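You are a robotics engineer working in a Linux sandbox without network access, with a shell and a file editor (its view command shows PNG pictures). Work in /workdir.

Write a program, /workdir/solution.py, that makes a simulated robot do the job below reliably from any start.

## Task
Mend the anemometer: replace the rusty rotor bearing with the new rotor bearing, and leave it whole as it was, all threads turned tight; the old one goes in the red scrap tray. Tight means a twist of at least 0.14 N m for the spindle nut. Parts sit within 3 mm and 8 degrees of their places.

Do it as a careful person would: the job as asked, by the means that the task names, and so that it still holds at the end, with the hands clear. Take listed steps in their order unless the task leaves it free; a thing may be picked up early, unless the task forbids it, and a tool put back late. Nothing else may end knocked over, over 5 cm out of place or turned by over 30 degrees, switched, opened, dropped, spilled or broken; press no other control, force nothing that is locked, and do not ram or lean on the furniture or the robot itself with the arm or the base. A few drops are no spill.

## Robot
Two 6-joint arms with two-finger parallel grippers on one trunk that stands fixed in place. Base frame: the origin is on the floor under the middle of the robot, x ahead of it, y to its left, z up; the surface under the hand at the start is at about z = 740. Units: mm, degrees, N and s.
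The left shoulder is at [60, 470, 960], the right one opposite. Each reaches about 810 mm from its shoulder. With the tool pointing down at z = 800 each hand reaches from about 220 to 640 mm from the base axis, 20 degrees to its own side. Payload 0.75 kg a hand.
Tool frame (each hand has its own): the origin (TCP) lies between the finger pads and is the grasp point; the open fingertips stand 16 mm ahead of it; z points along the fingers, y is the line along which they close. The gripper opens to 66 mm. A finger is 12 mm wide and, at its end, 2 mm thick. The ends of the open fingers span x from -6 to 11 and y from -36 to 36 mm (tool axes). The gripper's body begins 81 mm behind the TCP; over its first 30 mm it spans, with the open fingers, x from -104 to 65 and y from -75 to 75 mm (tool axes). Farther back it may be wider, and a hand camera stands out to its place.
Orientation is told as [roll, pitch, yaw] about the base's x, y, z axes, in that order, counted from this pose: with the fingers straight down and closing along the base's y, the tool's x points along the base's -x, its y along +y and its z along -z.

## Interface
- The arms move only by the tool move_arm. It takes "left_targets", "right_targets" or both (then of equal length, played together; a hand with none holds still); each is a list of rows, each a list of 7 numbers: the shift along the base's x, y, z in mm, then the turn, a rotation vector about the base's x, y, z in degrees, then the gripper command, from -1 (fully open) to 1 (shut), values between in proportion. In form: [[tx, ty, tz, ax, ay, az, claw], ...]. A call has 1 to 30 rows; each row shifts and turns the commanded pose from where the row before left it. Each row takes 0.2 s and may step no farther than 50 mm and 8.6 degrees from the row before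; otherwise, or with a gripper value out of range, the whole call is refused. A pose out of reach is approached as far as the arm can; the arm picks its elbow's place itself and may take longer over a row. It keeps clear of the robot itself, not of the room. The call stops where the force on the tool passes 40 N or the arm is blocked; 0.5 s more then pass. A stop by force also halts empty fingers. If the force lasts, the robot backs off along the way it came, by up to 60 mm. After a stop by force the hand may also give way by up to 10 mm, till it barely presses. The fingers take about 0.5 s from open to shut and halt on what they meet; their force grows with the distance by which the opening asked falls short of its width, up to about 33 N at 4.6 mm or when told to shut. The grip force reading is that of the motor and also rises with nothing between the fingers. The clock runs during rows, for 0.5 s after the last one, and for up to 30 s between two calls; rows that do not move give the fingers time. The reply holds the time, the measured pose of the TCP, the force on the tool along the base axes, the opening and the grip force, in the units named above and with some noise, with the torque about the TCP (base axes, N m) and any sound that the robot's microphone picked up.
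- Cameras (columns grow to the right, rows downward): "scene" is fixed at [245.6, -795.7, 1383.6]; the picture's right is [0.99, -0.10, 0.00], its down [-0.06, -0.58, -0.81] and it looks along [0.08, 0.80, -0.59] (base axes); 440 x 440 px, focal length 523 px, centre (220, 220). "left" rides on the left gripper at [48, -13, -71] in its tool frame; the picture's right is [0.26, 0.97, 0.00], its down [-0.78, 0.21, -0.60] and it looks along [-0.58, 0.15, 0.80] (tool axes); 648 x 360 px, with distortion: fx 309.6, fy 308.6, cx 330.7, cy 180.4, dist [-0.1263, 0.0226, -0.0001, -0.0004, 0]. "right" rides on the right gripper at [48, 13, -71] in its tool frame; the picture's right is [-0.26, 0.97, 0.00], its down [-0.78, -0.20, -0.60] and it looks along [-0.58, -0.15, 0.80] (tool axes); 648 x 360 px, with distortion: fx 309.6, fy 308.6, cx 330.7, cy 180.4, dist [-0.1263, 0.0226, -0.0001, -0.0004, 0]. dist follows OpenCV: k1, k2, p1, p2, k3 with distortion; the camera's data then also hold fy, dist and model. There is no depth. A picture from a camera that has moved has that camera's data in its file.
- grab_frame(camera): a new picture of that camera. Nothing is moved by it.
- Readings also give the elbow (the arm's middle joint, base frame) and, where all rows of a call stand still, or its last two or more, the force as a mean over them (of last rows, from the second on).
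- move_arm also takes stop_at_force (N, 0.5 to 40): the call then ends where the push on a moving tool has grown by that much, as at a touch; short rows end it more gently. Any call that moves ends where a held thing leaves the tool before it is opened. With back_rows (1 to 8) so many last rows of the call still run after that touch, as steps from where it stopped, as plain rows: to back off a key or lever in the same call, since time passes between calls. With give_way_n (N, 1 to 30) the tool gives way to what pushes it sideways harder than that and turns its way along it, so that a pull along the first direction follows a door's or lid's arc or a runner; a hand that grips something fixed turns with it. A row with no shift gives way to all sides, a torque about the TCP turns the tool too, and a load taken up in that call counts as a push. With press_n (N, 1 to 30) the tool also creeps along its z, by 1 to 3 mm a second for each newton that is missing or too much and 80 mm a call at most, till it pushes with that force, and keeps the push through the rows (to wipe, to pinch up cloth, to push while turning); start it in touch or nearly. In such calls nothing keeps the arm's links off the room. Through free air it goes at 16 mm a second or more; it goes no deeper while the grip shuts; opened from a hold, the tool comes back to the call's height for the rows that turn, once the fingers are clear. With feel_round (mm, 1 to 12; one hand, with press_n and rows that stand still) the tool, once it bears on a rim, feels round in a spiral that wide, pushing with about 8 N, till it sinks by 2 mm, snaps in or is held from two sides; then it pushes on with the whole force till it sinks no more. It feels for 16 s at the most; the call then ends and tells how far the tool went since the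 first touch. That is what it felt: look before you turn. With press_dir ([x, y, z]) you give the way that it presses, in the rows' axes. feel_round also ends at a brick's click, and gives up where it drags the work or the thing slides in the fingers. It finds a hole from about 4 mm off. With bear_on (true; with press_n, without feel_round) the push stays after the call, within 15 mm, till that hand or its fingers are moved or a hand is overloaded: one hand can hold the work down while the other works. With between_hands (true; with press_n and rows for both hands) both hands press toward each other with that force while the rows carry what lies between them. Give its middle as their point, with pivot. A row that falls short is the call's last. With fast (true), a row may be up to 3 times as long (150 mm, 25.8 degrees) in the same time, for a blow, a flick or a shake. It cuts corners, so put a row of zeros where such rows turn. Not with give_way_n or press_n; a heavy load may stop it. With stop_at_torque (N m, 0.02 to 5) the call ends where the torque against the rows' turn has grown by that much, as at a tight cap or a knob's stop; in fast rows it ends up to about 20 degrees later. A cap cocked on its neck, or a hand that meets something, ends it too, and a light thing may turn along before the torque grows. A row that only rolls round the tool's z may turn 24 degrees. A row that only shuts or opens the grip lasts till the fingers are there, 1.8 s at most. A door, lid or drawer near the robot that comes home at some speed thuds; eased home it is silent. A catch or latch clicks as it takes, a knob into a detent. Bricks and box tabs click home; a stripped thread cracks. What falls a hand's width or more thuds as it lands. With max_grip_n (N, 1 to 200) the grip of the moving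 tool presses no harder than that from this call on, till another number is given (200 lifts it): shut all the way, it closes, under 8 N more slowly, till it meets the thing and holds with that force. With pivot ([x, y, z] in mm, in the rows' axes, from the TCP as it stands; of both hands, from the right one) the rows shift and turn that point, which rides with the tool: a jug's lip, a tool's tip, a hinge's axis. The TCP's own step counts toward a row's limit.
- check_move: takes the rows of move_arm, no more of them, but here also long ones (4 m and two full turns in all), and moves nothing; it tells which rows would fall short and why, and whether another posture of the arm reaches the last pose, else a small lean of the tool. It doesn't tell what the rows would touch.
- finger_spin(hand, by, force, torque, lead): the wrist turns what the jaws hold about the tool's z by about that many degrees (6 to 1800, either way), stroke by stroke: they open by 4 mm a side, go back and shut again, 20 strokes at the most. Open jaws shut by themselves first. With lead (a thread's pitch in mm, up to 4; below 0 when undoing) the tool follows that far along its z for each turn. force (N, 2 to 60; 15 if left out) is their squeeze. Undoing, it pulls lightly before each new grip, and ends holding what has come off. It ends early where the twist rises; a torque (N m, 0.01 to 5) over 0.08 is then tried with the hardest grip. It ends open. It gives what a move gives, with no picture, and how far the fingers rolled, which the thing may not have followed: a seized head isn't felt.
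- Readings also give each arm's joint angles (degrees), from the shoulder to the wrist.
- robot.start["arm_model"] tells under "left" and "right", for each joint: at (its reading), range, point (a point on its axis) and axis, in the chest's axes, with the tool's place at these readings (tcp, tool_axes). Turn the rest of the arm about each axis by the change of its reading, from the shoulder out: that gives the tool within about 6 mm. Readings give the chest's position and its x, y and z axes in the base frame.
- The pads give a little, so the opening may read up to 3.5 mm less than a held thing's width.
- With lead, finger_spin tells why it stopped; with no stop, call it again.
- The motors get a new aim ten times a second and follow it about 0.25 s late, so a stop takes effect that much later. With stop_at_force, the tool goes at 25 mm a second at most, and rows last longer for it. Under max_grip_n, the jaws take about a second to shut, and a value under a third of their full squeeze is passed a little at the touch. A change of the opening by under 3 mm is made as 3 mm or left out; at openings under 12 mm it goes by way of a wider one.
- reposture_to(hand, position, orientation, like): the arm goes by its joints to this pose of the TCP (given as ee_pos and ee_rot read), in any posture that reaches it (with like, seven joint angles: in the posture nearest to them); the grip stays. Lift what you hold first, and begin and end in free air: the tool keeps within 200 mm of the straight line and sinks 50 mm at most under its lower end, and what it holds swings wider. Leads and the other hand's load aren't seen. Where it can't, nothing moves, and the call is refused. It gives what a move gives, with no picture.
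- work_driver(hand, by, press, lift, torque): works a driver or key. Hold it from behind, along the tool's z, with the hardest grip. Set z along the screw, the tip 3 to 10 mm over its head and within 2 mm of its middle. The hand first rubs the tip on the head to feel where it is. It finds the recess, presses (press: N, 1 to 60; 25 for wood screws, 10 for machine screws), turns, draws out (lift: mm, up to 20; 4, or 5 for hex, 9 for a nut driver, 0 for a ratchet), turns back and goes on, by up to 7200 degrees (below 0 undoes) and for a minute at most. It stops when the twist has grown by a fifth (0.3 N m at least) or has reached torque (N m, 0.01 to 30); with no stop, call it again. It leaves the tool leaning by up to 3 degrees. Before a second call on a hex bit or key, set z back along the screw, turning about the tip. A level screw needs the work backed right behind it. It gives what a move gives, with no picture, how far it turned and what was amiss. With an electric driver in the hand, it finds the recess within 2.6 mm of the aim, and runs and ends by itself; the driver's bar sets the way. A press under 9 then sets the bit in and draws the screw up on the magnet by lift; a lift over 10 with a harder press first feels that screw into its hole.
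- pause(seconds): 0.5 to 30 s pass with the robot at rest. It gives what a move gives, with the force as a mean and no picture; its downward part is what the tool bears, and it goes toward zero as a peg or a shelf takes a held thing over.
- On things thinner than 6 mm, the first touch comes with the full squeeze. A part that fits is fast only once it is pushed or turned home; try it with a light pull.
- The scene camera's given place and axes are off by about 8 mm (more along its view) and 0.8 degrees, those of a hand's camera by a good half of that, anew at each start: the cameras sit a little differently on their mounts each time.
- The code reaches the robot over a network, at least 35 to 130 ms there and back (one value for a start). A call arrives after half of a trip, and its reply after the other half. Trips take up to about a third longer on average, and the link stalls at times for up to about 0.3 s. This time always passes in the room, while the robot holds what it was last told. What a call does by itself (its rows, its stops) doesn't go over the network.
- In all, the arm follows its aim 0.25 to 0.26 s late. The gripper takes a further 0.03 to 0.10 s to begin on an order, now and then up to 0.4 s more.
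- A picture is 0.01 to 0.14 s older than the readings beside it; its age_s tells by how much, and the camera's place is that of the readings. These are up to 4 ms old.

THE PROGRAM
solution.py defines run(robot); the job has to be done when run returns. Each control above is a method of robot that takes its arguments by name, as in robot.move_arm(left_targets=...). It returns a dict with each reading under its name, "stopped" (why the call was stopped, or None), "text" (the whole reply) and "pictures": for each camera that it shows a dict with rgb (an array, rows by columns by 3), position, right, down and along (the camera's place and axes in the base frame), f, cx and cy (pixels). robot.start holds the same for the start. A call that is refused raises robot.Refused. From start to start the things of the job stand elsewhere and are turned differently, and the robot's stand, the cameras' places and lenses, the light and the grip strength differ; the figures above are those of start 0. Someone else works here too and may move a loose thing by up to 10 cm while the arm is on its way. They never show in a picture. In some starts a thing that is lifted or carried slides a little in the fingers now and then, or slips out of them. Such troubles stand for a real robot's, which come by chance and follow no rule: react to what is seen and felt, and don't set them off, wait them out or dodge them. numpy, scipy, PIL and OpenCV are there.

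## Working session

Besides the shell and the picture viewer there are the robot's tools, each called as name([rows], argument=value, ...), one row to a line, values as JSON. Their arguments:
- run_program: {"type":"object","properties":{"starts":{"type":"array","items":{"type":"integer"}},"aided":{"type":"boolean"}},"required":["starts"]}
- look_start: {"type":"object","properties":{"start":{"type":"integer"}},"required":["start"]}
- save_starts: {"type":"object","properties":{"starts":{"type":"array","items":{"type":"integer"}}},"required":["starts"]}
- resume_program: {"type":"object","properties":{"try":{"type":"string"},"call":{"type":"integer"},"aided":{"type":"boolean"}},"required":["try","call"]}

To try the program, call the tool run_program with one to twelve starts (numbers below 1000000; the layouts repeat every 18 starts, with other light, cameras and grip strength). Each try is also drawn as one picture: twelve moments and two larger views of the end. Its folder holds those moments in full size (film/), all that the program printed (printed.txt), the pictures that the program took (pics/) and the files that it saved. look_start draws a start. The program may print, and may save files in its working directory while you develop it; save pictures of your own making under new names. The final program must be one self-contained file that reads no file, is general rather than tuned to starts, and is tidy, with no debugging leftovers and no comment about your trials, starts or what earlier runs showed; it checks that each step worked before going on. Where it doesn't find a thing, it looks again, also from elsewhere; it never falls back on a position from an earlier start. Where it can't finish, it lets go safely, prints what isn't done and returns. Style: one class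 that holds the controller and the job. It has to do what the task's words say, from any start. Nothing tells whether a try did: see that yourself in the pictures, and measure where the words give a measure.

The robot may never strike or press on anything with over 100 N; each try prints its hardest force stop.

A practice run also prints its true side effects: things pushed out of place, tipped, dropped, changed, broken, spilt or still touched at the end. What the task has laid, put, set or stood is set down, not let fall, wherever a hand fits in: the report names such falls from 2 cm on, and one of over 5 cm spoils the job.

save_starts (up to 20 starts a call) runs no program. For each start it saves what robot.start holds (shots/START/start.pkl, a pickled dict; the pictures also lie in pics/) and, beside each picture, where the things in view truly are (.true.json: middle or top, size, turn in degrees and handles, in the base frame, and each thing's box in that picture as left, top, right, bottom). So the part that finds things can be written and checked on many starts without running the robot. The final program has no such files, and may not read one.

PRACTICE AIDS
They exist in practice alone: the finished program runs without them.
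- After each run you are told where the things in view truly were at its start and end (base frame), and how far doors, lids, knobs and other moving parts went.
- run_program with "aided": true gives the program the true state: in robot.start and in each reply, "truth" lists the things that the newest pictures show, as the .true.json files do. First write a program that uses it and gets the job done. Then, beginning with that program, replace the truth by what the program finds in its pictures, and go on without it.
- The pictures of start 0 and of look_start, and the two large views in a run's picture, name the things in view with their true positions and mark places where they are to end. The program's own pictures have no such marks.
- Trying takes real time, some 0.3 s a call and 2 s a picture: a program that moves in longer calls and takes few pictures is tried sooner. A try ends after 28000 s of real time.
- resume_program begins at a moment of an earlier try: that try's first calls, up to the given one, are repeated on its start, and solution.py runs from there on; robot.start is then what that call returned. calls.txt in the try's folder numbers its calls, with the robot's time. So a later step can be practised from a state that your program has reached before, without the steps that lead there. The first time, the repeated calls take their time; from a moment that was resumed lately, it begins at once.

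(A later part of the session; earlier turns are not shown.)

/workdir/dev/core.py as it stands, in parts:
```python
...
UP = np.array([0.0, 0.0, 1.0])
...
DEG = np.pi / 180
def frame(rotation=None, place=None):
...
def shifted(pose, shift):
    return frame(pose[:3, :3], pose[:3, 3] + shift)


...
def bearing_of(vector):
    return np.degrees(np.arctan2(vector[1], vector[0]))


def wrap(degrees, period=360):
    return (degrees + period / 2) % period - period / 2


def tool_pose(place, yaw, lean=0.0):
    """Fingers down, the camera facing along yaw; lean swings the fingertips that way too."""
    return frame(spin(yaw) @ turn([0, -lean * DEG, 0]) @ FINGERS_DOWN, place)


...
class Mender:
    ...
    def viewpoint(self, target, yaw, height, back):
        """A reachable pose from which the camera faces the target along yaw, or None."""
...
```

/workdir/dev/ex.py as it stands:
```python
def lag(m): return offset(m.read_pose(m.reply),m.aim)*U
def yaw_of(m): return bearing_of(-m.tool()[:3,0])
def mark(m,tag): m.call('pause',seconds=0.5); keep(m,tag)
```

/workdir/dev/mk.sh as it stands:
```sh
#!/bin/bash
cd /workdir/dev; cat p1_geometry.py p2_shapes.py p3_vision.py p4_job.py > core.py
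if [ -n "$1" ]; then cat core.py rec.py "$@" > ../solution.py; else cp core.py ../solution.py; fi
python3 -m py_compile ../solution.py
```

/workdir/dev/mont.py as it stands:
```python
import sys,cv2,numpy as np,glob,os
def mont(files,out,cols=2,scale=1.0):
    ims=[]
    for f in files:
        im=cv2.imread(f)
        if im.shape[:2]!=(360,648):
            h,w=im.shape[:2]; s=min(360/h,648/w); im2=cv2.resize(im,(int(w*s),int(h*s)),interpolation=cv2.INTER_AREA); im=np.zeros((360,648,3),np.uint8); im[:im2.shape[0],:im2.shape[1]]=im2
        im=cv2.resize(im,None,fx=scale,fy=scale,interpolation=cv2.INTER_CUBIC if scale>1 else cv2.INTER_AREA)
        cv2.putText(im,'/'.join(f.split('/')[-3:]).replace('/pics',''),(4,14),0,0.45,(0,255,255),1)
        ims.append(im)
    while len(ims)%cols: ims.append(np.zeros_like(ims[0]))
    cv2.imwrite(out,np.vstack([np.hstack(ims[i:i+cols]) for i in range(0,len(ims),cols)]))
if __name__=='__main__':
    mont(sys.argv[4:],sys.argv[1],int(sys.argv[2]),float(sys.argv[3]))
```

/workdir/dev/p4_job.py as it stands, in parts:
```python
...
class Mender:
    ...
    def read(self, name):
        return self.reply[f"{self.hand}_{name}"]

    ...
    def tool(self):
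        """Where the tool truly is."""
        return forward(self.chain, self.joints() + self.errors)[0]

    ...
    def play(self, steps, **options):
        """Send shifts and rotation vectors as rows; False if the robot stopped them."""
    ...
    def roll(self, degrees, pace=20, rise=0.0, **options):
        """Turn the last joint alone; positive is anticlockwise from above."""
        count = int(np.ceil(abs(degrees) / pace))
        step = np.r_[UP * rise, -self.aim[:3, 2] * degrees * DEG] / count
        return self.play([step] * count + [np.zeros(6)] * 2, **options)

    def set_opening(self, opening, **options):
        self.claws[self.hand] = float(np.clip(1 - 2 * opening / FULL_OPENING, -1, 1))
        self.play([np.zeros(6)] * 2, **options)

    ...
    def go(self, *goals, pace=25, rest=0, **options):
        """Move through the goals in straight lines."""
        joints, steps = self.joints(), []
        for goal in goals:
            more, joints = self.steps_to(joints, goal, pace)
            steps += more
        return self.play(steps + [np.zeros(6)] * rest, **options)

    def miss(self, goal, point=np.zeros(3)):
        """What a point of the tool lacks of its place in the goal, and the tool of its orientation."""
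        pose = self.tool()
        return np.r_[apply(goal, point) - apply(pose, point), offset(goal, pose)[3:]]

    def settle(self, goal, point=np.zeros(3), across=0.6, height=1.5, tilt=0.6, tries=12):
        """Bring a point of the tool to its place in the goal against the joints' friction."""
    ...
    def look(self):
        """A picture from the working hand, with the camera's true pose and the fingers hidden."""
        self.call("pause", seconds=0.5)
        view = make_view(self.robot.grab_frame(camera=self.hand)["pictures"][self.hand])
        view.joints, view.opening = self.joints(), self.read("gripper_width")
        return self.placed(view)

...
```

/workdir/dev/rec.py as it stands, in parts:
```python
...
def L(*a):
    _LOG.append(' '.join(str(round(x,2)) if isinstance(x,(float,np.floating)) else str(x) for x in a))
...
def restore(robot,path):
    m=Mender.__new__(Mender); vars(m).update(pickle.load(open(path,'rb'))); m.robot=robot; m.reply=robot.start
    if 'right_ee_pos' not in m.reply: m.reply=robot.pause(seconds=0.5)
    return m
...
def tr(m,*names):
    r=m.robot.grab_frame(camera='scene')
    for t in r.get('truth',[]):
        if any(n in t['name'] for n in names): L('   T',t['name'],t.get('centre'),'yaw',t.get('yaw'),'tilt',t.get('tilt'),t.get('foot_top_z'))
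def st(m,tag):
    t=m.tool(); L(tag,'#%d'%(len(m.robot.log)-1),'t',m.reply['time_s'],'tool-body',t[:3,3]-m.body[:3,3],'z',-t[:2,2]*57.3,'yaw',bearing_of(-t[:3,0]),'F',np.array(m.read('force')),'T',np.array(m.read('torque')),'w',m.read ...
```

```bash
cd /workdir/dev; sed -i "/L('     settle'/d" p4_job.py; cat >> ex.py <<'EOF'
def at(place,yaw,P): return tool_pose(place,yaw)@frame(None,-P)
def slide(m,goal,P,step=8,log=None):
    for k in range(30):
        dz=m.miss(goal,P)[2]
        if abs(dz)<2.5: break
        m.go(shifted(goal,UP*(np.clip(dz,-step,step)-dz)),pace=4)
        if log: st(m,'   slide'); tr(m,*log)
def park(m,spot,yaw,P,h):
    """h: height of P above the part's underside"""
    top=m.tool()[2,3]+5
    m.go(at([*spot,top],yaw,P),at([*spot,m.body[2,3]+h+25],yaw,P)); m.settle(at([*spot,m.body[2,3]+h+12],yaw,P),P,across=3,height=3,tilt=1); m.look()
    for k in range(6):
        m.play([np.r_[0,0,-2,0,0,0]]*2); st(m,'   lower')
        if k>=3 and m.tool()[2,3]>m.body[2,3]+h-1 and lag(m)[2]>5: break
    m.set_opening(m.read('gripper_width')+12); m.go(shifted(m.tool(),UP*40),pace=10); m.look(); m.go(at([*spot,top],yaw,P))
EOF
cat > e5.py <<'EOF'
def job(robot):
    m=restore(robot,'/workdir/runs/011_start3/state_s5.pkl'); yaw=yaw_of(m); P=np.array([1.5,0,0]); B=m.body[:3,3]
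    for k in range(6,10):
        L(m.settle(at(B+UP*(129.5+k*1.2),yaw,P),P,across=1.2,height=2)); st(m,'settled')
        m.set_opening(0,max_grip_n=20)
        m.roll(300,15,rise=1.0)
        st(m,'rolled'); tr(m,'nut','body')
        m.set_opening(38)
        m.roll(-300,22); tr(m,'nut')
        m.look(); mark(m,'s%d'%k)
EOF
./mk.sh ex.py e5.py
```

```text
(no output)
```

resume_program(try="011_start3", call=117, aided=true)

```text
start 3: the program ran to its end; ended at 226 s after 53 calls; force stops 0; side effects: none; picture: runs/013_start3/film.png
truly, at the start (base frame, mm): new rotor bearing middle [341.0, -169.0, 757.0], turned 69.0 degrees; cup rotor middle [447.0, -79.0, 836.0], turned -90.0 degrees; rain cowl middle [450.0, -60.0, 853.0], turned -90.0 degrees; spindle nut middle [450.0, -60.0, 870.0], turned -90.0 degrees; rusty rotor bearing middle [450.0, -60.0, 819.0], turned -90.0 degrees; red scrap tray inside top [472.0, -237.0, 754.0], turned -94.0 degrees; scrap tray middle [472.0, -237.0, 764.0], turned -94.0 degrees; anemometer body middle [450.0, -60.0, 811.0], turned -90.0 degrees; anemometer kit board middle [420.0, -60.0, 749.0], turned -90.0 degrees; anemometer leaflet middle [698.0, -155.0, 873.0], turned -90.0 degrees
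truly, at the end (base frame, mm): new rotor bearing middle [341.0, -169.0, 757.0], turned 69.0 degrees; cup rotor middle [446.0, -80.0, 836.0], turned -89.0 degrees; rain cowl middle [449.0, -61.0, 853.0], turned -88.0 degrees; spindle nut middle [511.0, -136.0, 763.0], turned 91.0 degrees; rusty rotor bearing middle [450.0, -60.0, 819.0], turned -89.0 degrees; red scrap tray inside top [472.0, -237.0, 754.0], turned -94.0 degrees; anemometer body middle [450.0, -60.0, 811.0], turned -89.0 degrees; anemometer kit board middle [420.0, -60.0, 749.0], turned -90.0 degrees; scrap tray middle [472.0, -237.0, 764.0], turned -94.0 degrees; anemometer leaflet middle [698.0, -155.0, 873.0], turned -90.0 degrees
```

```bash
cd /workdir/runs; d=$(ls -d 0* | tail -1); echo $d; cut -c1-220 $d/dbg.txt | grep -v '^cal'; cd $d; ls pics | grep right.png | tr '\n' ' '; head -3 calls.txt; tail -3 calls.txt
```

```text
013_start3
True
settled #5 t 159.2 tool-body [ -1.01  -2.03 135.31] z [0.06 0.03] yaw -104.25 F [ 8.5  8.7 -0.6] T [-0.03  0.11 -0.04] w 38.4 g 0.1
rolled #7 t 165.5 tool-body [ -2.13  -1.15 137.83] z [-0.04  0.21] yaw -164.98 F [-1.  -1.1 -7.2] T [ 0.15 -0.14 -0.01] w 26.9 g 17.8
   T spindle nut [449.0, -61.0, 878.0] yaw -180.0 tilt 0 [868.0, 888.0]
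   T anemometer body [450.0, -60.0, 811.0] yaw -89.0 tilt 0 [750.0, 872.0]
   T spindle nut [450.0, -60.0, 878.0] yaw -180.0 tilt 0 [868.0, 888.0]
KEEP s6 call 14
True
settled #21 t 179.6 tool-body [ -1.14  -0.86 137.38] z [ 0.24 -0.03] yaw -104.46 F [-4.  -4.8 -0.8] T [ 0.04 -0.14  0.  ] w 38.1 g 0.1
rolled #23 t 186.0 tool-body [ -0.34  -0.57 136.29] z [0.32 0.13] yaw -164.6 F [-1.7 -1.1  0.3] T [ 0.   -0.14  0.04] w 25.2 g 19.3
   T spindle nut [449.0, -60.0, 878.0] yaw 106.0 tilt 0 [868.0, 888.0]
   T anemometer body [450.0, -60.0, 811.0] yaw -89.0 tilt 0 [750.0, 871.0]
   T spindle nut [449.0, -60.0, 878.0] yaw 106.0 tilt 0 [868.0, 888.0]
KEEP s7 call 30
True
settled #34 t 196.9 tool-body [ -0.24  -1.07 139.01] z [0.05 0.03] yaw -104.38 F [ 5.4  5.1 -1. ] T [ 0.04 -0.01 -0.02] w 38.4 g 0.0
rolled #36 t 203.3 tool-body [  1.46  -0.38 145.75] z [-0.39 -0.25] yaw -164.82 F [ 3.4  3.8 -0.3] T [-0.08  0.06 -0.03] w 26.9 g 18.3
   T spindle nut [452.0, -60.0, 883.0] yaw 46.0 tilt 1 [873.0, 894.0]
   T anemometer body [450.0, -60.0, 811.0] yaw -89.0 tilt 0 [750.0, 871.0]
   T spindle nut [511.0, -136.0, 763.0] yaw 91.0 tilt 90 [750.0, 776.0]
KEEP s8 call 43
True
settled #44 t 211.6 tool-body [ -0.84  -2.16 140.71] z [0.05 0.03] yaw -104.37 F [ 9.9 10.   0. ] T [-0.17  0.06  0.  ] w 38.1 g 0.0
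rolled #46 t 218.7 tool-body [  0.71  -1.63 147.73] z [-0.26 -0.14] yaw -164.83 F [-1.5  0.1 -1.2] T [ 0.02  0.08 -0.02] w 0.0 g 0.0
   T spindle nut [511.0, -136.0, 763.0] yaw 91.0 tilt 90 [750.0, 776.0]
   T anemometer body [450.0, -60.0, 811.0] yaw -89.0 tilt 0 [750.0, 871.0]
   T spindle nut [511.0, -136.0, 763.0] yaw 91.0 tilt 90 [750.0, 776.0]
KEEP s9 call 53
156_right.png 173_right.png 187_right.png 197_right.png 1 3.5 s move_arm
2 4.8 s reposture_to
3 5.8 s pause
168 224.8 s pause
169 224.9 s grab_frame
170 226.0 s pause
```

```bash
cd /workdir/dev; cat > e5.py <<'EOF'
def job(robot):
    m=restore(robot,'/workdir/runs/013_start3/state_s6.pkl'); P=np.array([2.0,0,0]); B=m.body[:3,3]
    m.roll(150); yaw=yaw_of(m)
    L(m.settle(at(B+UP*137,yaw,P),P,across=1.0,height=2)); m.set_opening(0,max_grip_n=15); st(m,'grip nut'); m.look()
    slide(m,at(B+UP*165,yaw,P),P,log=['nut','body']); m.look()
    park(m,B[:2]+[-130,-10],100,P,19); tr(m,'nut')
    m.go(m.viewpoint(B,45,190,50)); m.look(); mark(m,'nut')
    # cowl
    yaw=m_yaw=wrap(bearing_of(m.body[:3,0])+180-120*0); L('yaw',yaw)
    m.set_opening(50); m.go(at(B+UP*150,yaw,P)); m.settle(at(B+UP*135,yaw,P),P,across=1.5,height=3); m.go(at(B+UP*119,yaw,P),pace=6)
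    L(m.settle(at(B+UP*114.4,yaw,P),P,across=1.2,height=2)); m.look(); m.set_opening(0,max_grip_n=12); st(m,'grip cowl'); m.look()
    slide(m,at(B+UP*160,yaw,P),P,log=['cowl','body']); m.look()
    park(m,B[:2]+[-135,-60],100,P,18.4); tr(m,'cowl')
    m.go(m.viewpoint(B,45,170,50)); m.look(); mark(m,'cowl')
    # rotor
    m.set_opening(46); m.go(at(B+UP*150,yaw,P)); m.settle(at(B+UP*130,yaw,P),P,across=1.5,height=3); m.go(at(B+UP*106,yaw,P),pace=6)
    L(m.settle(at(B+UP*99.4,yaw,P),P,across=1.2,height=2)); m.look(); m.set_opening(0,max_grip_n=20); st(m,'grip rotor'); m.look()
    slide(m,at(B+UP*165,yaw,P),P,log=['cup','body']); m.look()
    park(m,[355,-320],0,P,34.4); tr(m,'cup')
    m.go(m.viewpoint(B,45,160,50)); m.look(); mark(m,'rotor')
    # bearing
    yaw=45
    m.set_opening(40); m.go(at(B+UP*150,yaw,P)); m.settle(at(B+UP*110,yaw,P),P,across=1.5,height=3); m.go(at(B+UP*88,yaw,P),pace=6)
    L(m.settle(at(B+UP*81,yaw,P),P,across=1.2,height=2)); m.look(); m.set_opening(0,max_grip_n=30); st(m,'grip brg'); m.look(); mark(m,'brg')
    slide(m,at(B+UP*91,yaw,P),P,step=5,log=['rusty','body']); m.look()
EOF
./mk.sh ex.py e5.py
```

```text
(no output)
```

resume_program(try="013_start3", call=131, aided=true)

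```text
start 3: the program ran to its end; ended at 382 s after 209 calls; force stops 13, the hardest at 47 N; side effects: none; picture: runs/014_start3/film.png
truly, at the start (base frame, mm): new rotor bearing middle [341.0, -169.0, 757.0], turned 69.0 degrees; cup rotor middle [447.0, -79.0, 836.0], turned -90.0 degrees; rain cowl middle [450.0, -60.0, 853.0], turned -90.0 degrees; spindle nut middle [450.0, -60.0, 870.0], turned -90.0 degrees; rusty rotor bearing middle [450.0, -60.0, 819.0], turned -90.0 degrees; red scrap tray inside top [472.0, -237.0, 754.0], turned -94.0 degrees; scrap tray middle [472.0, -237.0, 764.0], turned -94.0 degrees; anemometer body middle [450.0, -60.0, 811.0], turned -90.0 degrees; anemometer kit board middle [420.0, -60.0, 749.0], turned -90.0 degrees; anemometer leaflet middle [698.0, -155.0, 873.0], turned -90.0 degrees
truly, at the end (base frame, mm): new rotor bearing middle [341.0, -169.0, 757.0], turned 69.0 degrees; cup rotor middle [414.0, -64.0, 843.0], turned -50.0 degrees; rain cowl middle [404.0, -48.0, 860.0], turned -52.0 degrees; spindle nut middle [405.0, -48.0, 885.0], turned -126.0 degrees; rusty rotor bearing middle [405.0, -48.0, 826.0], turned -44.0 degrees; anemometer body middle [405.0, -48.0, 818.0], turned -45.0 degrees; anemometer kit board middle [420.0, -60.0, 749.0], turned -90.0 degrees; scrap tray middle [472.0, -237.0, 764.0], turned -94.0 degrees; anemometer leaflet middle [698.0, -155.0, 873.0], turned -90.0 degrees
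```

```bash
cd /workdir/runs; d=$(ls -d 0* | tail -1); echo $d; cut -c1-150 $d/dbg.txt | grep -v '^cal' | sed 's/ t [0-9.]* tool-body//; s/anemometer //; s/T \[.*\] w/w/'; cd $d; ls pics | grep right.png | tr '\n' ' '
```

```text
014_start3
True
grip nut #5 [  1.75   1.51 134.29] z [0.29 0.27] yaw 45.38 F [-6.8 -6.5 -0.9] w 25.5 g 12.3
   slide #8 [  1.05   0.81 134.79] z [0.43 0.55] yaw 45.27 F [-2.1 -3.4 -2. ] w 25.5 g 12.3
   T spindle nut [449.0, -61.0, 878.0] yaw -179.0 tilt 0 [868.0, 888.0]
   T body [449.0, -61.0, 811.0] yaw -89.0 tilt 0 [750.0, 872.0]
   slide #10 [  0.61   0.87 136.67] z [0.63 0.6 ] yaw 45.45 F [ 3.1  2.2 -7.5] w 25.5 g 13.1
   T spindle nut [449.0, -61.0, 879.0] yaw -179.0 tilt 1 [869.0, 889.0]
   T body [449.0, -61.0, 812.0] yaw -89.0 tilt 1 [751.0, 873.0]
   slide #12 [  0.82   0.98 136.28] z [0.56 0.54] yaw 45.45 F [  3.6   2.4 -10.8] w 25.5 g 12.5
   T spindle nut [449.0, -61.0, 879.0] yaw -179.0 tilt 0 [869.0, 889.0]
   T body [449.0, -61.0, 812.0] yaw -89.0 tilt 0 [751.0, 873.0]
   slide #14 [  0.61   0.77 136.97] z [0.63 0.6 ] yaw 45.45 F [  7.4   7.4 -11.1] w 25.5 g 12.8
   T spindle nut [449.0, -61.0, 880.0] yaw -179.0 tilt 1 [869.0, 890.0]
   T body [449.0, -61.0, 813.0] yaw -89.0 tilt 1 [751.0, 874.0]
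   slide #16 [  1.72   1.29 135.4 ] z [0.28 0.4 ] yaw 45.47 F [ 16.7  16.7 -11.8] w 25.5 g 13.2
   T spindle nut [450.0, -61.0, 878.0] yaw -179.0 tilt 0 [868.0, 888.0]
   T body [450.0, -61.0, 811.0] yaw -90.0 tilt 0 [750.0, 872.0]
   slide #18 [  2.08   1.44 143.7 ] z [0.27 0.4 ] yaw 45.41 F [  4.8   4.8 -14.4] w 25.5 g 12.7
   T spindle nut [450.0, -60.0, 886.0] yaw -179.0 tilt 0 [876.0, 896.0]
   T body [450.0, -60.0, 819.0] yaw -90.0 tilt 0 [758.0, 880.0]
   slide #20 [  1.1    0.96 142.99] z [0.42 0.53] yaw 45.22 F [  8.1   9.7 -15.6] w 25.5 g 12.8
   T spindle nut [449.0, -61.0, 885.0] yaw -179.0 tilt 0 [875.0, 895.0]
   T body [449.0, -61.0, 818.0] yaw -90.0 tilt 0 [757.0, 879.0]
   slide #22 [  0.59   1.75 147.77] z [0.57 0.28] yaw 45.69 F [ 12.4  14.2 -14.3] w 25.5 g 12.4
   T spindle nut [449.0, -60.0, 890.0] yaw -179.0 tilt 0 [880.0, 900.0]
   T body [448.0, -60.0, 823.0] yaw -89.0 tilt 0 [762.0, 884.0]
   slide #24 [  1.54   2.7  153.77] z [0.34 0.04] yaw 45.27 F [ 19.2  18.7 -13.5] w 25.5 g 13.2
   T spindle nut [450.0, -59.0, 896.0] yaw -179.0 tilt 0 [886.0, 906.0]
   T body [449.0, -59.0, 829.0] yaw -90.0 tilt 0 [768.0, 890.0]
   slide #26 [  2.15   1.21 156.43] z [0.07 0.48] yaw 45.55 F [ 15.7  16.7 -15. ] w 25.5 g 12.9
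   T spindle nut [450.0, -61.0, 898.0] yaw -179.0 tilt 0 [888.0, 909.0]
   T body [450.0, -61.0, 831.0] yaw -90.0 tilt 0 [770.0, 893.0]
   slide #28 [  2.03   2.59 164.72] z [0.01 0.  ] yaw 45.52 F [ 25.3  25.5 -12.3] w 25.5 g 13.0
   T spindle nut [450.0, -59.0, 907.0] yaw -179.0 tilt 0 [897.0, 917.0]
   T body [450.0, -59.0, 840.0] yaw -90.0 tilt 0 [779.0, 901.0]
  #32 move_arm STOPPED stopped in row 2 (right hand): the force on the tool passed its limit at 40 N (the readings are from after the stop); the comma
  #33 move_arm STOPPED stopped in row 16 (right hand): the force on the tool passed its limit at 40 N (the readings are from after the stop); the comm
  #34 move_arm STOPPED stopped in row 11 (right hand): the force on the tool passed its limit at 41 N (the readings are from after the stop); the comm
  #35 move_arm STOPPED stopped in row 11 (right hand): the force on the tool passed its limit at 45 N (the readings are from after the stop); the comm
  #36 move_arm STOPPED stopped in row 10 (right hand): the force on the tool passed its limit at 42 N (the readings are from after the stop); the comm
  #37 move_arm STOPPED stopped in row 11 (right hand): the force on the tool passed its limit at 42 N (the readings are from after the stop); the comm
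  #38 move_arm STOPPED stopped in row 11 (right hand): the force on the tool passed its limit at 42 N (the readings are from after the stop); the comm
  #39 move_arm STOPPED stopped in row 2 (right hand): the force on the tool passed its limit at 40 N (the readings are from after the stop); the comma
  #40 move_arm STOPPED stopped in row 11 (right hand): the force on the tool passed its limit at 45 N (the readings are from after the stop); the comm
  #41 move_arm STOPPED stopped in row 11 (right hand): the force on the tool passed its limit at 47 N (the readings are from after the stop); the comm
  #42 move_arm STOPPED stopped in row 12 (right hand): the force on the tool passed its limit at 47 N (the readings are from after the stop); the comm
  #43 move_arm STOPPED stopped in row 11 (right hand): the force on the tool passed its limit at 44 N (the readings are from after the stop); the comm
  #44 move_arm STOPPED stopped in row 11 (right hand): the force on the tool passed its limit at 45 N (the readings are from after the stop); the comm
   lower #47 [-60.82   4.98 130.89] z [-10.65 -11.78] yaw 94.12 F [2.3 1.9 3.2] w 22.1 g 15.1
   lower #48 [-60.06   5.6  130.79] z [-10.84 -12.16] yaw 94.13 F [3.4 3.5 6. ] w 22.1 g 15.3
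   lower #49 [-59.88   5.73 130.7 ] z [-11.11 -12.37] yaw 94.15 F [ 0.6  1.7 12.4] w 22.4 g 15.4
   lower #50 [-59.9    5.85 130.7 ] z [-11.19 -12.56] yaw 94.16 F [ 0.8 -1.9 15.9] w 22.4 g 15.5
   T spindle nut [405.0, -48.0, 885.0] yaw -151.0 tilt 0 [875.0, 895.0]
KEEP nut call 60
yaw 89.42
True
grip cowl #76 [  2.19   1.9  115.4 ] z [-0.07  0.04] yaw 89.52 F [-3.  -2.5  0.9] w 0.0 g 8.5
   slide #79 [  0.86   0.57 115.47] z [0.42 0.41] yaw 89.5 F [ 1.   1.5 -0.9] w 0.0 g 8.7
   T rain cowl [406.0, -48.0, 860.0] yaw -56.0 tilt 0 [853.0, 867.0]
   T body [405.0, -48.0, 818.0] yaw -45.0 tilt 0 [757.0, 879.0]
   slide #81 [ -0.7    0.51 115.76] z [0.65 0.52] yaw 89.4 F [ 7.   6.8 -1.7] w 0.0 g 9.3
   T rain cowl [406.0, -48.0, 860.0] yaw -56.0 tilt 0 [853.0, 867.0]
   T body [405.0, -48.0, 818.0] yaw -45.0 tilt 0 [757.0, 879.0]
   slide #83 [  0.26   2.15 122.77] z [0.32 0.2 ] yaw 89.27 F [ 0.6 -0.8 -2.7] w 0.0 g 8.6
   T rain cowl [406.0, -48.0, 860.0] yaw -56.0 tilt 0 [853.0, 867.0]
   T body [405.0, -48.0, 818.0] yaw -45.0 tilt 0 [757.0, 879.0]
   slide #85 [ -0.54   1.84 128.68] z [0.32 0.22] yaw 89.45 F [ 1.6  1.2 -3.1] w 0.0 g 9.6
   T rain cowl [406.0, -48.0, 860.0] yaw -56.0 tilt 0 [853.0, 867.0]
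   T body [405.0, -48.0, 818.0] yaw -45.0 tilt 0 [757.0, 879.0]
   slide #87 [  0.94   3.52 139.02] z [-0.4  -0.46] yaw 89.52 F [ 7.3  8.6 -1.1] w 0.0 g 8.9
   T rain cowl [406.0, -48.0, 860.0] yaw -56.0 tilt 0 [853.0, 867.0]
   T body [405.0, -48.0, 818.0] yaw -45.0 tilt 0 [757.0, 879.0]
   slide #89 [ -0.38   1.79 148.02] z [-0.09 -0.06] yaw 89.47 F [ 0.2 -0.3 -3.7] w 0.0 g 8.9
   T rain cowl [406.0, -48.0, 860.0] yaw -56.0 tilt 0 [853.0, 867.0]
   T body [405.0, -48.0, 818.0] yaw -45.0 tilt 0 [757.0, 879.0]
   slide #91 [  0.28   2.45 158.43] z [-0.29 -0.25] yaw 89.41 F [-1.9 -2.4 -3.2] w 0.0 g 8.8
   T rain cowl [406.0, -48.0, 860.0] yaw -56.0 tilt 0 [853.0, 867.0]
   T body [405.0, -48.0, 818.0] yaw -45.0 tilt 0 [757.0, 879.0]
   lower #100 [-136.53  -57.67   27.4 ] z [0.14 0.28] yaw 100.01 F [-3.  -3.1  1.9] w 0.0 g 8.6
   lower #101 [-136.07  -57.63   22.77] z [0.15 0.18] yaw 100.02 F [-1.8 -2.1  1.9] w 0.0 g 8.5
   lower #102 [-136.    -57.31   19.16] z [0.16 0.18] yaw 100.13 F [-2.8 -3.3  2.3] w 0.0 g 8.3
   lower #103 [-136.12  -57.57   14.33] z [0.16 0.27] yaw 100.14 F [-1.4 -3.2  1.6] w 0.0 g 8.6
   lower #104 [-135.92  -57.47   14.23] z [0.16 0.27] yaw 100.14 F [-5.  -6.7 11.3] w 0.0 g 8.8
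   lower #105 [-135.93  -57.48   14.13] z [0.16 0.26] yaw 100.15 F [-7.9 -8.8 17.8] w 0.0 g 9.0
   T rain cowl [406.0, -48.0, 860.0] yaw -56.0 tilt 0 [853.0, 867.0]
KEEP cowl call 115
True
grip rotor #131 [ 1.21  2.67 97.77] z [0.14 0.32] yaw 89.78 F [-1.6 -0.8  0.7] w 0.0 g 9.7
   slide #134 [-0.09  0.87 95.85] z [0.54 0.69] yaw 89.48 F [ 7.7  7.  -0.8] w 0.0 g 10.0
   T cup rotor [415.0, -65.0, 843.0] yaw -50.0 tilt 0 [822.0, 865.0]
   T body [405.0, -48.0, 818.0] yaw -45.0 tilt 0 [757.0, 879.0]
   slide #136 [ -1.1    1.46 100.83] z [0.53 0.29] yaw 89.48 F [ 9.  10.1 -1.7] w 0.0 g 9.7
   T cup rotor [415.0, -65.0, 843.0] yaw -50.0 tilt 0 [822.0, 865.0]
   T body [405.0, -48.0, 818.0] yaw -45.0 tilt 0 [757.0, 879.0]
   slide #138 [ -1.39   0.97 103.94] z [0.53 0.31] yaw 89.57 F [ 1.2  1.5 -3.8] w 0.0 g 10.0
   T cup rotor [415.0, -65.0, 843.0] yaw -50.0 tilt 0 [822.0, 865.0]
   T body [405.0, -48.0, 818.0] yaw -45.0 tilt 0 [757.0, 879.0]
   slide #140 [  0.02   1.97 112.58] z [ 0.03 -0.17] yaw 89.15 F [ 2.9  3.  -3. ] w 0.0 g 10.1
   T cup rotor [415.0, -65.0, 843.0] yaw -50.0 tilt 0 [822.0, 865.0]
   T body [405.0, -48.0, 818.0] yaw -45.0 tilt 0 [757.0, 879.0]
   slide #142 [  0.19   2.4  120.49] z [ 0.02 -0.07] yaw 89.4 F [ 0.2  1.6 -4. ] w 0.0 g 10.1
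   T cup rotor [415.0, -65.0, 843.0] yaw -50.0 tilt 0 [822.0, 865.0]
   T body [405.0, -48.0, 818.0] yaw -45.0 tilt 0 [757.0, 879.0]
   slide #144 [  0.19   2.09 128.39] z [ 0.02 -0.16] yaw 89.37 F [ 0.4  1.1 -3.8] w 0.0 g 9.9
   T cup rotor [415.0, -65.0, 843.0] yaw -50.0 tilt 0 [822.0, 865.0]
   T body [405.0, -48.0, 818.0] yaw -45.0 tilt 0 [757.0, 879.0]
   slide #146 [  1.55   1.43 136.85] z [-0.38  0.15] yaw 89.31 F [ 0.7  0.9 -3.9] w 0.0 g 10.5
   T cup rotor [415.0, -65.0, 843.0] yaw -50.0 tilt 0 [822.0, 865.0]
   T body [405.0, -48.0, 818.0] yaw -45.0 tilt 0 [757.0, 879.0]
   slide #148 [  2.38   3.14 154.36] z [-0.59 -0.15] yaw 89.42 F [-2.6 -3.5 -2.7] w 0.0 g 10.1
   T cup rotor [415.0, -65.0, 843.0] yaw -50.0 tilt 0 [822.0, 865.0]
   T body [405.0, -48.0, 818.0] yaw -45.0 tilt 0 [757.0, 879.0]
   slide #150 [ -0.87   3.29 158.67] z [ 0.29 -0.09] yaw 89.49 F [-1.6 -1.8 -2.5] w 0.0 g 9.9
   T cup rotor [415.0, -65.0, 843.0] yaw -50.0 tilt 0 [822.0, 865.0]
   T body [405.0, -48.0, 818.0] yaw -45.0 tilt 0 [757.0, 879.0]
   slide #152 [ -0.86   3.02 162.89] z [ 0.22 -0.06] yaw 89.56 F [-1.8 -1.7 -2.5] w 0.0 g 9.9
   T cup rotor [415.0, -65.0, 843.0] yaw -50.0 tilt 0 [822.0, 865.0]
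   T body [405.0, -48.0, 818.0] yaw -45.0 tilt 0 [757.0, 879.0]
   lower #161 [ -98.91 -253.92   42.72] z [-0.08  0.18] yaw 0.1 F [ 1.3 -0.1  2.2] w 0.0 g 10.4
   lower #162 [ -98.73 -254.88   39.08] z [-0.07  0.17] yaw 0.11 F [2.  0.1 1.9] w 0.0 g 10.5
   lower #163 [ -99.16 -255.42   34.54] z [0.02 0.16] yaw 0.22 F [1.4 0.5 2. ] w 0.0 g 9.8
   lower #164 [ -98.98 -255.26   30.72] z [-0.06  0.14] yaw 0.14 F [0.4 0.4 2.2] w 0.0 g 9.8
   lower #165 [ -99.39 -255.4    26.99] z [-0.05  0.12] yaw 0.15 F [1.9 0.7 2.7] w 0.0 g 10.2
   lower #166 [-100.41 -255.62   21.54] z [0.16 0.2 ] yaw 0.07 F [-0.1  0.2  2.9] w 0.0 g 9.9
   T cup rotor [415.0, -65.0, 843.0] yaw -50.0 tilt 0 [822.0, 865.0]
KEEP rotor call 176
True
grip brg #196 [-6.23  9.38 80.32] z [ 0.14 -0.08] yaw 45.36 F [-2.5 -3.3 -1.4] w 0.0 g 25.6
KEEP brg call 199
   slide #200 [-0.27  3.18 81.11] z [ 0.29 -0.07] yaw 44.85 F [ 0.2  0.8 -2. ] w 0.0 g 25.5
   T body [404.0, -48.0, 818.0] yaw -45.0 tilt 0 [757.0, 879.0]
   slide #202 [-0.39  1.65 82.61] z [0.35 0.12] yaw 44.94 F [ 9.6  9.7 -2.6] w 0.0 g 25.9
   T body [405.0, -48.0, 818.0] yaw -45.0 tilt 0 [757.0, 879.0]
   slide #204 [ 0.51  1.04 86.83] z [ 0.15 -0.06] yaw 45.44 F [ 6.6  6.8 -2.7] w 0.0 g 25.5
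   T body [405.0, -48.0, 818.0] yaw -45.0 tilt 0 [757.0, 879.0]
   slide #206 [ 1.8   1.39 92.35] z [0.07 0.01] yaw 45.11 F [-1.4 -1.4 -2.3] w 0.0 g 25.3
   T body [405.0, -48.0, 818.0] yaw -45.0 tilt 0 [757.0, 879.0]
167_right.png 191_right.png 209_right.png 217_right.png 222_right.png 239_right.png 242_right.png 259_right.png 264_right.png 275_right.png 280_right.png 297_right.png 300_right.png 322_right.png 327_right.png 338_right.png 343_right.png 364_right.png 367_right.png 378_right.png 
```

```bash
cd /workdir/dev; python3 - <<'EOF'
s=open('ex.py').read()
s=s.replace("""        if log: st(m,'   slide'); tr(m,*log)""","""        F.append((*np.round(-m.miss(goal,P)[:3],1),m.read('force')[2]))
        if m.read('force')[2]<-9: L('HELD',np.array(F).tolist()); tr(m,*log); raise RuntimeError('held')
    L('  slide',np.array(F).tolist()); tr(m,*log)""").replace("    for k in range(30):\n        dz","    F=[]\n    for k in range(30):\n        dz")
s=s.replace("""    for k in range(6):
        m.play([np.r_[0,0,-2,0,0,0]]*2); st(m,'   lower')
        if k>=3 and m.tool()[2,3]>m.body[2,3]+h-1 and lag(m)[2]>5: break
""","""    F=[]
    for k in range(8):
        m.play([np.r_[0,0,-2,0,0,0]]*2); F.append((round(m.tool()[2,3]-m.body[2,3]-h,1),m.read('force')[2]))
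        if m.read('force')[2]>5.5: break
    L('  lower',np.array(F).tolist())
""")
open('ex.py','w').write(s)
s=open('e5.py').read()
s=s.replace("state_s6","state_s7").replace("    m.roll(150); yaw=yaw_of(m)\n","    yaw=yaw_of(m)\n").replace("st(m,'grip nut'); m.look()","m.roll(150,15); yaw=yaw_of(m); st(m,'grip nut'); m.look()")
open('e5.py','w').write(s)
EOF
./mk.sh ex.py e5.py
cat > dbg.sh <<'EOF'
#!/bin/bash
cd /workdir/runs; d=${1:-$(ls -d 0* 1* 2>/dev/null| tail -1)}; echo $d; cut -c1-${W:-330} $d/dbg.txt | grep -v '^cal' | sed 's/ t [0-9.]* tool-body//; s/anemometer //'
EOF
chmod +x dbg.sh
```

```text
(no output)
```

resume_program(try="013_start3", call=147, aided=true)

```text
start 3: the program ran to its end; ended at 339 s after 140 calls; force stops 0; side effects: anemometer worn is still touched; picture: runs/015_start3/film.png
truly, at the start (base frame, mm): new rotor bearing middle [341.0, -169.0, 757.0], turned 69.0 degrees; cup rotor middle [447.0, -79.0, 836.0], turned -90.0 degrees; rain cowl middle [450.0, -60.0, 853.0], turned -90.0 degrees; spindle nut middle [450.0, -60.0, 870.0], turned -90.0 degrees; rusty rotor bearing middle [450.0, -60.0, 819.0], turned -90.0 degrees; red scrap tray inside top [472.0, -237.0, 754.0], turned -94.0 degrees; scrap tray middle [472.0, -237.0, 764.0], turned -94.0 degrees; anemometer body middle [450.0, -60.0, 811.0], turned -90.0 degrees; anemometer kit board middle [420.0, -60.0, 749.0], turned -90.0 degrees; anemometer leaflet middle [698.0, -155.0, 873.0], turned -90.0 degrees
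truly, at the end (base frame, mm): new rotor bearing middle [341.0, -169.0, 757.0], turned 69.0 degrees; cup rotor middle [331.0, -313.0, 771.0], turned 180.0 degrees; rain cowl middle [314.0, -120.0, 757.0], turned -79.0 degrees; spindle nut middle [318.0, -72.0, 760.0], turned -47.0 degrees; rusty rotor bearing middle [447.0, -63.0, 822.0], turned -90.0 degrees; anemometer body middle [447.0, -63.0, 814.0], turned -90.0 degrees; anemometer kit board middle [420.0, -60.0, 749.0], turned -90.0 degrees; scrap tray middle [472.0, -237.0, 764.0], turned -94.0 degrees; anemometer leaflet middle [698.0, -155.0, 873.0], turned -90.0 degrees
Traceback (most recent call last):
  File "solution.py", line 745, in run
    try: job(robot)
         ~~~^^^^^^^
  File "solution.py", line 807, in job
    slide(m,at(B+UP*91,yaw,P),P,step=5,log=['rusty','body']); m.look()
    ~~~~~^^^^^^^^^^^^^^^^^^^^^^^^^^^^^^^^^^^^^^^^^^^^^^^^^^^
  File "solution.py", line 771, in slide
    if m.read('force')[2]<-9: L('HELD',np.array(F).tolist()); tr(m,*log); raise RuntimeError('held')
                                                                          ^^^^^^^^^^^^^^^^^^^^^^^^^^
RuntimeError: held
```

```bash
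/workdir/dev/dbg.sh; cd /workdir/runs/015*; ls pics | grep right.png | tr '\n' ' '
```

```text
015_start3
True
grip nut #6 [  0.35  -0.27 142.52] z [-0.44 -0.58] yaw 45.73 F [-2.7 -2.7  0.8] T [ 0.09 -0.1   0.  ] w 26.9 g 12.3
  slide [[1.5, -1.0, -4.0, -2.2], [2.0, -0.9, -0.2, -2.1]]
   T spindle nut [453.0, -59.0, 902.0] yaw -102.0 tilt 1 [892.0, 913.0]
   T body [450.0, -60.0, 811.0] yaw -89.0 tilt 0 [750.0, 871.0]
  lower [[11.0, 1.6], [6.2, 1.4], [3.5, 5.4], [3.1, 10.3]]
   T spindle nut [318.0, -72.0, 760.0] yaw -47.0 tilt 0 [750.0, 770.0]
KEEP nut call 31
yaw 89.42
True
grip cowl #42 [ -0.69   0.66 114.81] z [-0.18  0.12] yaw 89.24 F [-1.2 -0.7 -0.1] T [ 0.06 -0.14 -0.02] w 36.0 g 10.0
  slide [[0.3, -0.3, -34.6, -2.5], [-0.2, -0.3, -33.6, -2.5], [-0.1, -0.2, -28.3, -2.7], [0.8, 0.1, -19.9, -3.4], [0.3, 1.7, -14.3, -2.9], [-1.3, 0.1, -10.3, -3.7], [0.3, 0.7, -1.3, -4.3]]
   T rain cowl [450.0, -58.0, 897.0] yaw -90.0 tilt 0 [890.0, 904.0]
   T body [450.0, -60.0, 811.0] yaw -89.0 tilt 0 [750.0, 871.0]
  lower [[8.5, 1.7], [5.4, 2.2], [2.4, 1.8], [-0.4, 8.1]]
   T rain cowl [314.0, -120.0, 757.0] yaw -79.0 tilt 0 [750.0, 764.0]
KEEP cowl call 73
True
grip rotor #83 [-0.26  2.03 98.01] z [-0.16  0.42] yaw 89.4 F [-6.5 -7.8  0.1] T [ 0.09 -0.17 -0.01] w 32.3 g 19.2
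  slide [[-0.4, 0.2, -63.4, -0.9], [-0.2, -0.3, -63.1, -2.1], [-0.2, -0.6, -59.4, -4.5], [-0.1, -0.1, -52.1, -3.2], [-0.0, -0.5, -43.8, -1.9], [-0.3, -0.6, -37.0, -3.3], [-0.1, 0.7, -28.0, -3.4], [-1.0, -0.3, -21.3, -4.1], [1.2, 1.8, -7.5, -3.3], [0.2, 0.5, -2.8, -3.4], [0.1, 0.4, -1.0, -2.3]]
   T cup rotor [446.0, -79.0, 902.0] yaw -91.0 tilt 0 [881.0, 924.0]
   T body [450.0, -60.0, 811.0] yaw -89.0 tilt 0 [750.0, 871.0]
  lower [[8.0, 0.8], [4.0, 1.6], [2.2, 7.7]]
   T cup rotor [331.0, -313.0, 771.0] yaw 180.0 tilt 0 [750.0, 792.0]
KEEP rotor call 117
True
grip brg #129 [ 2.21  1.55 80.53] z [-0.   -0.07] yaw 44.86 F [-2.2 -3.4  3.3] T [ 0.13 -0.07 -0.02] w 26.9 g 33.2
KEEP brg call 132
HELD [[0.7, 0.2, -10.5, 0.8], [0.6, 0.1, -10.4, -3.1], [-0.3, -0.7, -9.4, -3.9], [-0.8, -0.7, -9.0, -4.6], [-1.3, -1.4, -8.4, -7.7], [-1.8, -1.9, -7.5, -8.2], [-2.4, -2.5, -7.2, -11.1]]
   T rusty rotor bearing [447.0, -63.0, 822.0] yaw -90.0 tilt 3 [814.0, 830.0]
   T body [447.0, -63.0, 814.0] yaw -90.0 tilt 3 [750.0, 878.0]
Traceback (most recent call last):
  File "solution.py", line 745, in run
    try: job(robot)
         ~~~^^^^^^^
  File "solution.py", line 807, in job
    slide(m,at(B+UP*91,yaw,P),P,step=5,log=['rusty','body']); m.look()
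    ~~~~~^^^^^^^^^^^^^^^^^^^^^^^^^^^^^^^^^^^^^^^^^^^^^^^^^^^
  File "solution.py", line 771, in slide
    if m.read('force')[2]<-9: L('HELD',np.array(F).tolist()); tr(m,*log); raise RuntimeError('held')
                                                                          ^^^^^^^^^^^^^^^^^^^^^^^^^^
RuntimeError: held

188_right.png 193_right.png 197_right.png 206_right.png 211_right.png 223_right.png 226_right.png 237_right.png 242_right.png 251_right.png 256_right.png 267_right.png 270_right.png 285_right.png 290_right.png 298_right.png 303_right.png 315_right.png 319_right.png 
```

```bash
cd /workdir/runs/015_start3/pics; python3 /workdir/dev/mont.py /workdir/pics/m.png 3 0.8 188_right.png 193_right.png 211_right.png 226_right.png 237_right.png 256_right.png 270_right.png 285_right.png 298_right.png 303_right.png 315_right.png 319_right.png
```

```text
(no output)
```

View /workdir/pics/m.png

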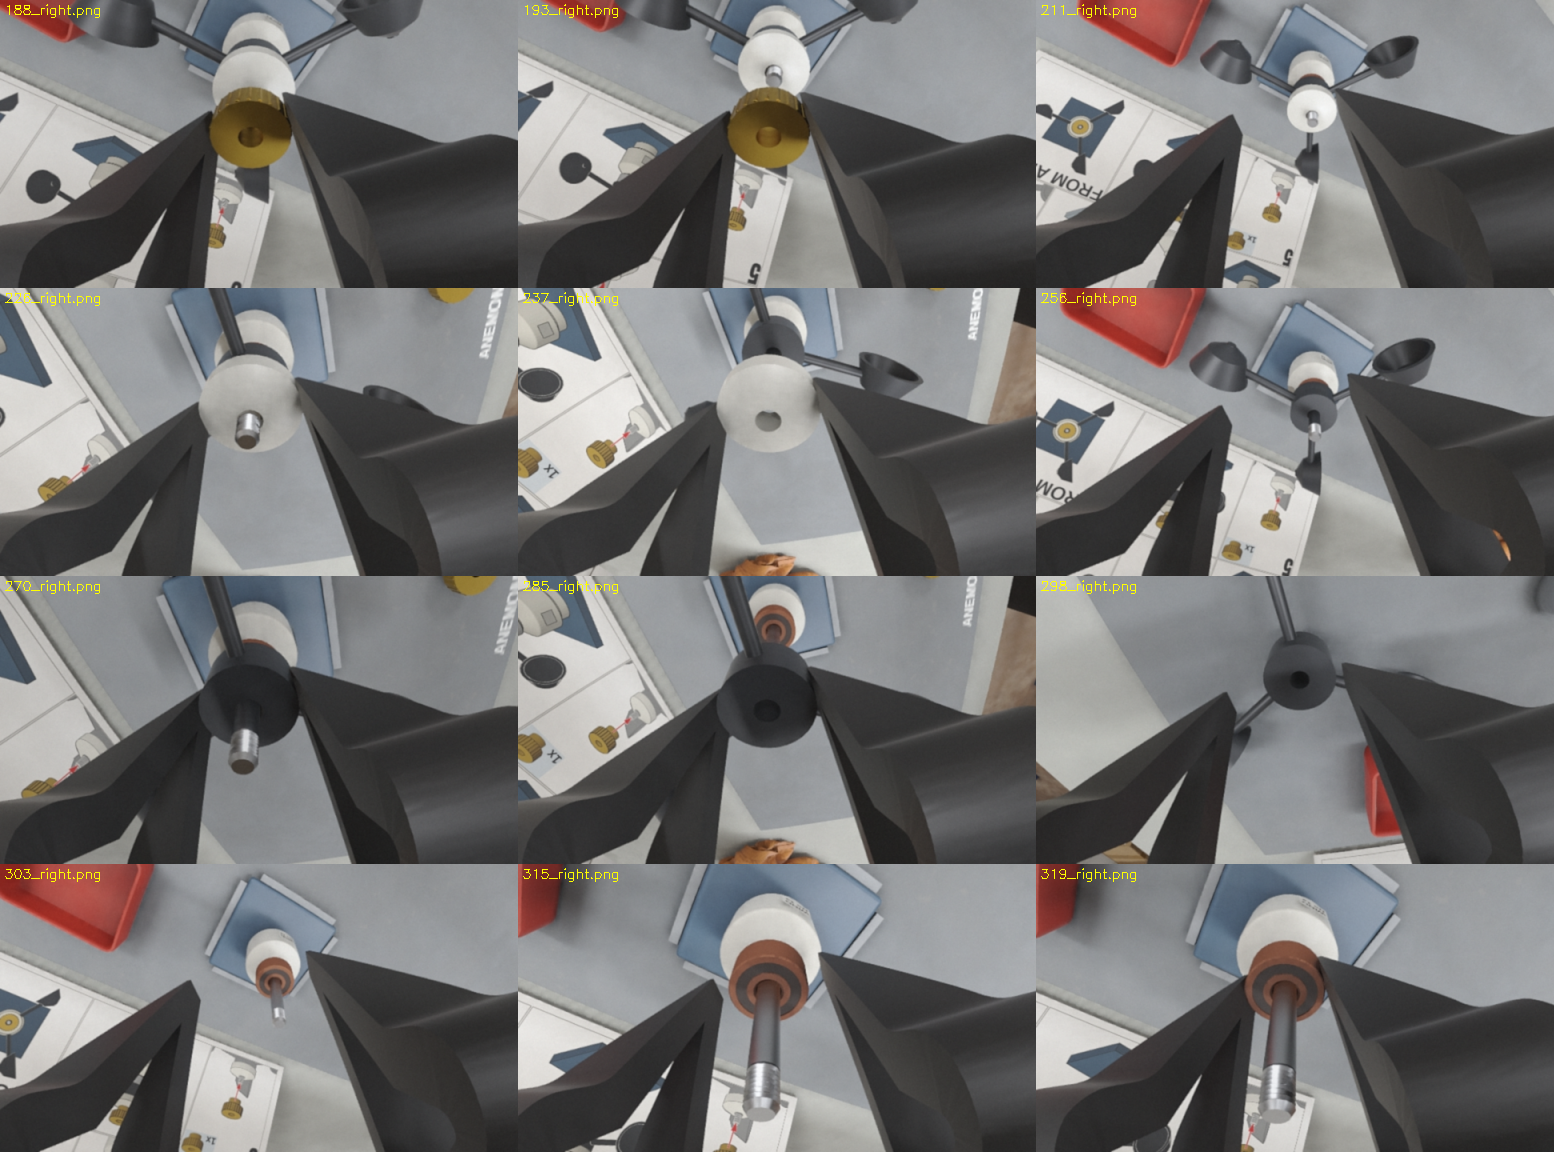

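```bash
cd /workdir/dev; cat > e6.py <<'EOF'
def job(robot):
    m=restore(robot,'/workdir/runs/015_start3/state_brg.pkl'); P=np.array([2.0,0,0]); B=m.body[:3,3]
    for d in (8,8,8,-8,-8,-8,-8,8):
        m.roll(d,4); L('roll',d,yaw_of(m),np.array(m.read('torque')))
    tr(m,'rusty','body')
    for k in range(8):
        z=-m.aim[:3,2]; s=np.r_[0,0,0.6,z*5*DEG]; t=np.r_[0,0,0.6,-z*5*DEG]
        c=m.miss(at(B+UP*81,yaw_of(m),P),P)*[0.7,0.7,0,0,0,0]
        m.play([s+c,s,t,t,t,t,s,s,np.zeros(6),np.zeros(6)]); st(m,'wig'); tr(m,'rusty','body')
        if m.tool()[2,3]-B[2]>88: break
EOF
./mk.sh ex.py e6.py
python3 - <<'EOF'
import cv2,numpy as np
a=cv2.imread('/workdir/runs/015_start3/pics/315_right.png')[40:340,230:400]
b=cv2.imread('/workdir/runs/015_start3/pics/303_right.png')[60:210,300:385]
c=cv2.imread('/workdir/runs/015_start3/pics/270_right.png')[100:300,250:363]
cv2.imwrite('/workdir/pics/m.png',np.hstack([cv2.resize(x,(425,750),interpolation=cv2.INTER_CUBIC) for x in (a,b,c)]))
EOF
```

```text
(no output)
```

resume_program(try="015_start3", call=279, aided=true)

```text
start 3: the program ran to its end; ended at 359 s after 21 calls; force stops 0; side effects: anemometer worn is still touched; picture: runs/016_start3/film.png
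truly, at the start (base frame, mm): new rotor bearing middle [341.0, -169.0, 757.0], turned 69.0 degrees; cup rotor middle [447.0, -79.0, 836.0], turned -90.0 degrees; rain cowl middle [450.0, -60.0, 853.0], turned -90.0 degrees; spindle nut middle [450.0, -60.0, 870.0], turned -90.0 degrees; rusty rotor bearing middle [450.0, -60.0, 819.0], turned -90.0 degrees; red scrap tray inside top [472.0, -237.0, 754.0], turned -94.0 degrees; scrap tray middle [472.0, -237.0, 764.0], turned -94.0 degrees; anemometer body middle [450.0, -60.0, 811.0], turned -90.0 degrees; anemometer kit board middle [420.0, -60.0, 749.0], turned -90.0 degrees; anemometer leaflet middle [698.0, -155.0, 873.0], turned -90.0 degrees
truly, at the end (base frame, mm): new rotor bearing middle [341.0, -169.0, 757.0], turned 69.0 degrees; cup rotor middle [331.0, -313.0, 771.0], turned 179.0 degrees; rain cowl middle [314.0, -120.0, 757.0], turned -79.0 degrees; spindle nut middle [318.0, -72.0, 760.0], turned -47.0 degrees; rusty rotor bearing middle [451.0, -60.0, 832.0], turned -90.0 degrees; anemometer body middle [451.0, -60.0, 819.0], turned -88.0 degrees; anemometer kit board middle [420.0, -60.0, 749.0], turned -90.0 degrees; scrap tray middle [472.0, -237.0, 764.0], turned -94.0 degrees; anemometer leaflet middle [698.0, -155.0, 873.0], turned -90.0 degrees
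```

```bash
/workdir/dev/dbg.sh
```

```text
016_start3
roll 8 52.27 [-0.14 -0.01 -0.11]
roll 8 60.08 [-0.19 -0.02 -0.09]
roll 8 68.18 [-0.21  0.09 -0.09]
roll -8 62.09 [ 0.05 -0.1   0.1 ]
roll -8 54.19 [-0.08 -0.02  0.14]
roll -8 46.18 [-0.15  0.03  0.14]
roll -8 37.98 [-0.16  0.06  0.06]
roll 8 43.99 [ 0.   -0.11 -0.11]
   T rusty rotor bearing [450.0, -60.0, 819.0] yaw -90.0 tilt 0 [812.0, 826.0]
   T body [450.0, -60.0, 811.0] yaw -89.0 tilt 0 [750.0, 871.0]
wig #10 [ 0.63  0.28 78.52] z [0.22 0.12] yaw 44.37 F [-4.9 -4.7 -5.3] T [ 0.15 -0.21 -0.09] w 26.9 g 33.0
   T rusty rotor bearing [449.0, -61.0, 819.0] yaw -90.0 tilt 0 [812.0, 826.0]
   T body [449.0, -60.0, 811.0] yaw -89.0 tilt 0 [750.0, 872.0]
wig #12 [ 0.12 -0.46 79.92] z [0.57 0.6 ] yaw 44.23 F [-6.4 -6.1 -6.5] T [ 0.28 -0.2  -0.08] w 26.9 g 33.1
   T rusty rotor bearing [448.0, -62.0, 821.0] yaw -90.0 tilt 0 [813.0, 828.0]
   T body [449.0, -61.0, 812.0] yaw -90.0 tilt 1 [750.0, 874.0]
wig #14 [ 0.03 -0.09 80.8 ] z [0.94 0.95] yaw 44.3 F [-4.6 -3.1 -7.3] T [ 0.1   0.   -0.05] w 26.9 g 32.9
   T rusty rotor bearing [448.0, -61.0, 821.0] yaw -90.0 tilt 1 [814.0, 829.0]
   T body [449.0, -61.0, 812.0] yaw -90.0 tilt 1 [750.0, 874.0]
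wig #16 [-0.19 -0.73 82.79] z [1.23 1.2 ] yaw 44.07 F [-5.1 -5.9 -8.3] T [ 0.2  -0.09 -0.1 ] w 26.9 g 33.1
   T rusty rotor bearing [448.0, -62.0, 824.0] yaw -90.0 tilt 1 [816.0, 831.0]
   T body [449.0, -62.0, 813.0] yaw -89.0 tilt 2 [750.0, 877.0]
wig #18 [ 0.7  -0.57 86.99] z [1.44 1.44] yaw 44.33 F [-9.  -7.7 -9. ] T [ 0.21 -0.1  -0.04] w 26.9 g 32.8
   T rusty rotor bearing [449.0, -62.0, 828.0] yaw -90.0 tilt 2 [820.0, 835.0]
   T body [449.0, -61.0, 816.0] yaw -89.0 tilt 2 [754.0, 879.0]
wig #20 [ 2.38  1.49 91.01] z [1.37 1.53] yaw 44.48 F [-6.9 -7.1 -8.8] T [ 0.15  0.   -0.01] w 26.9 g 33.2
   T rusty rotor bearing [451.0, -60.0, 832.0] yaw -90.0 tilt 2 [824.0, 839.0]
   T body [451.0, -60.0, 819.0] yaw -88.0 tilt 1 [758.0, 880.0]
```

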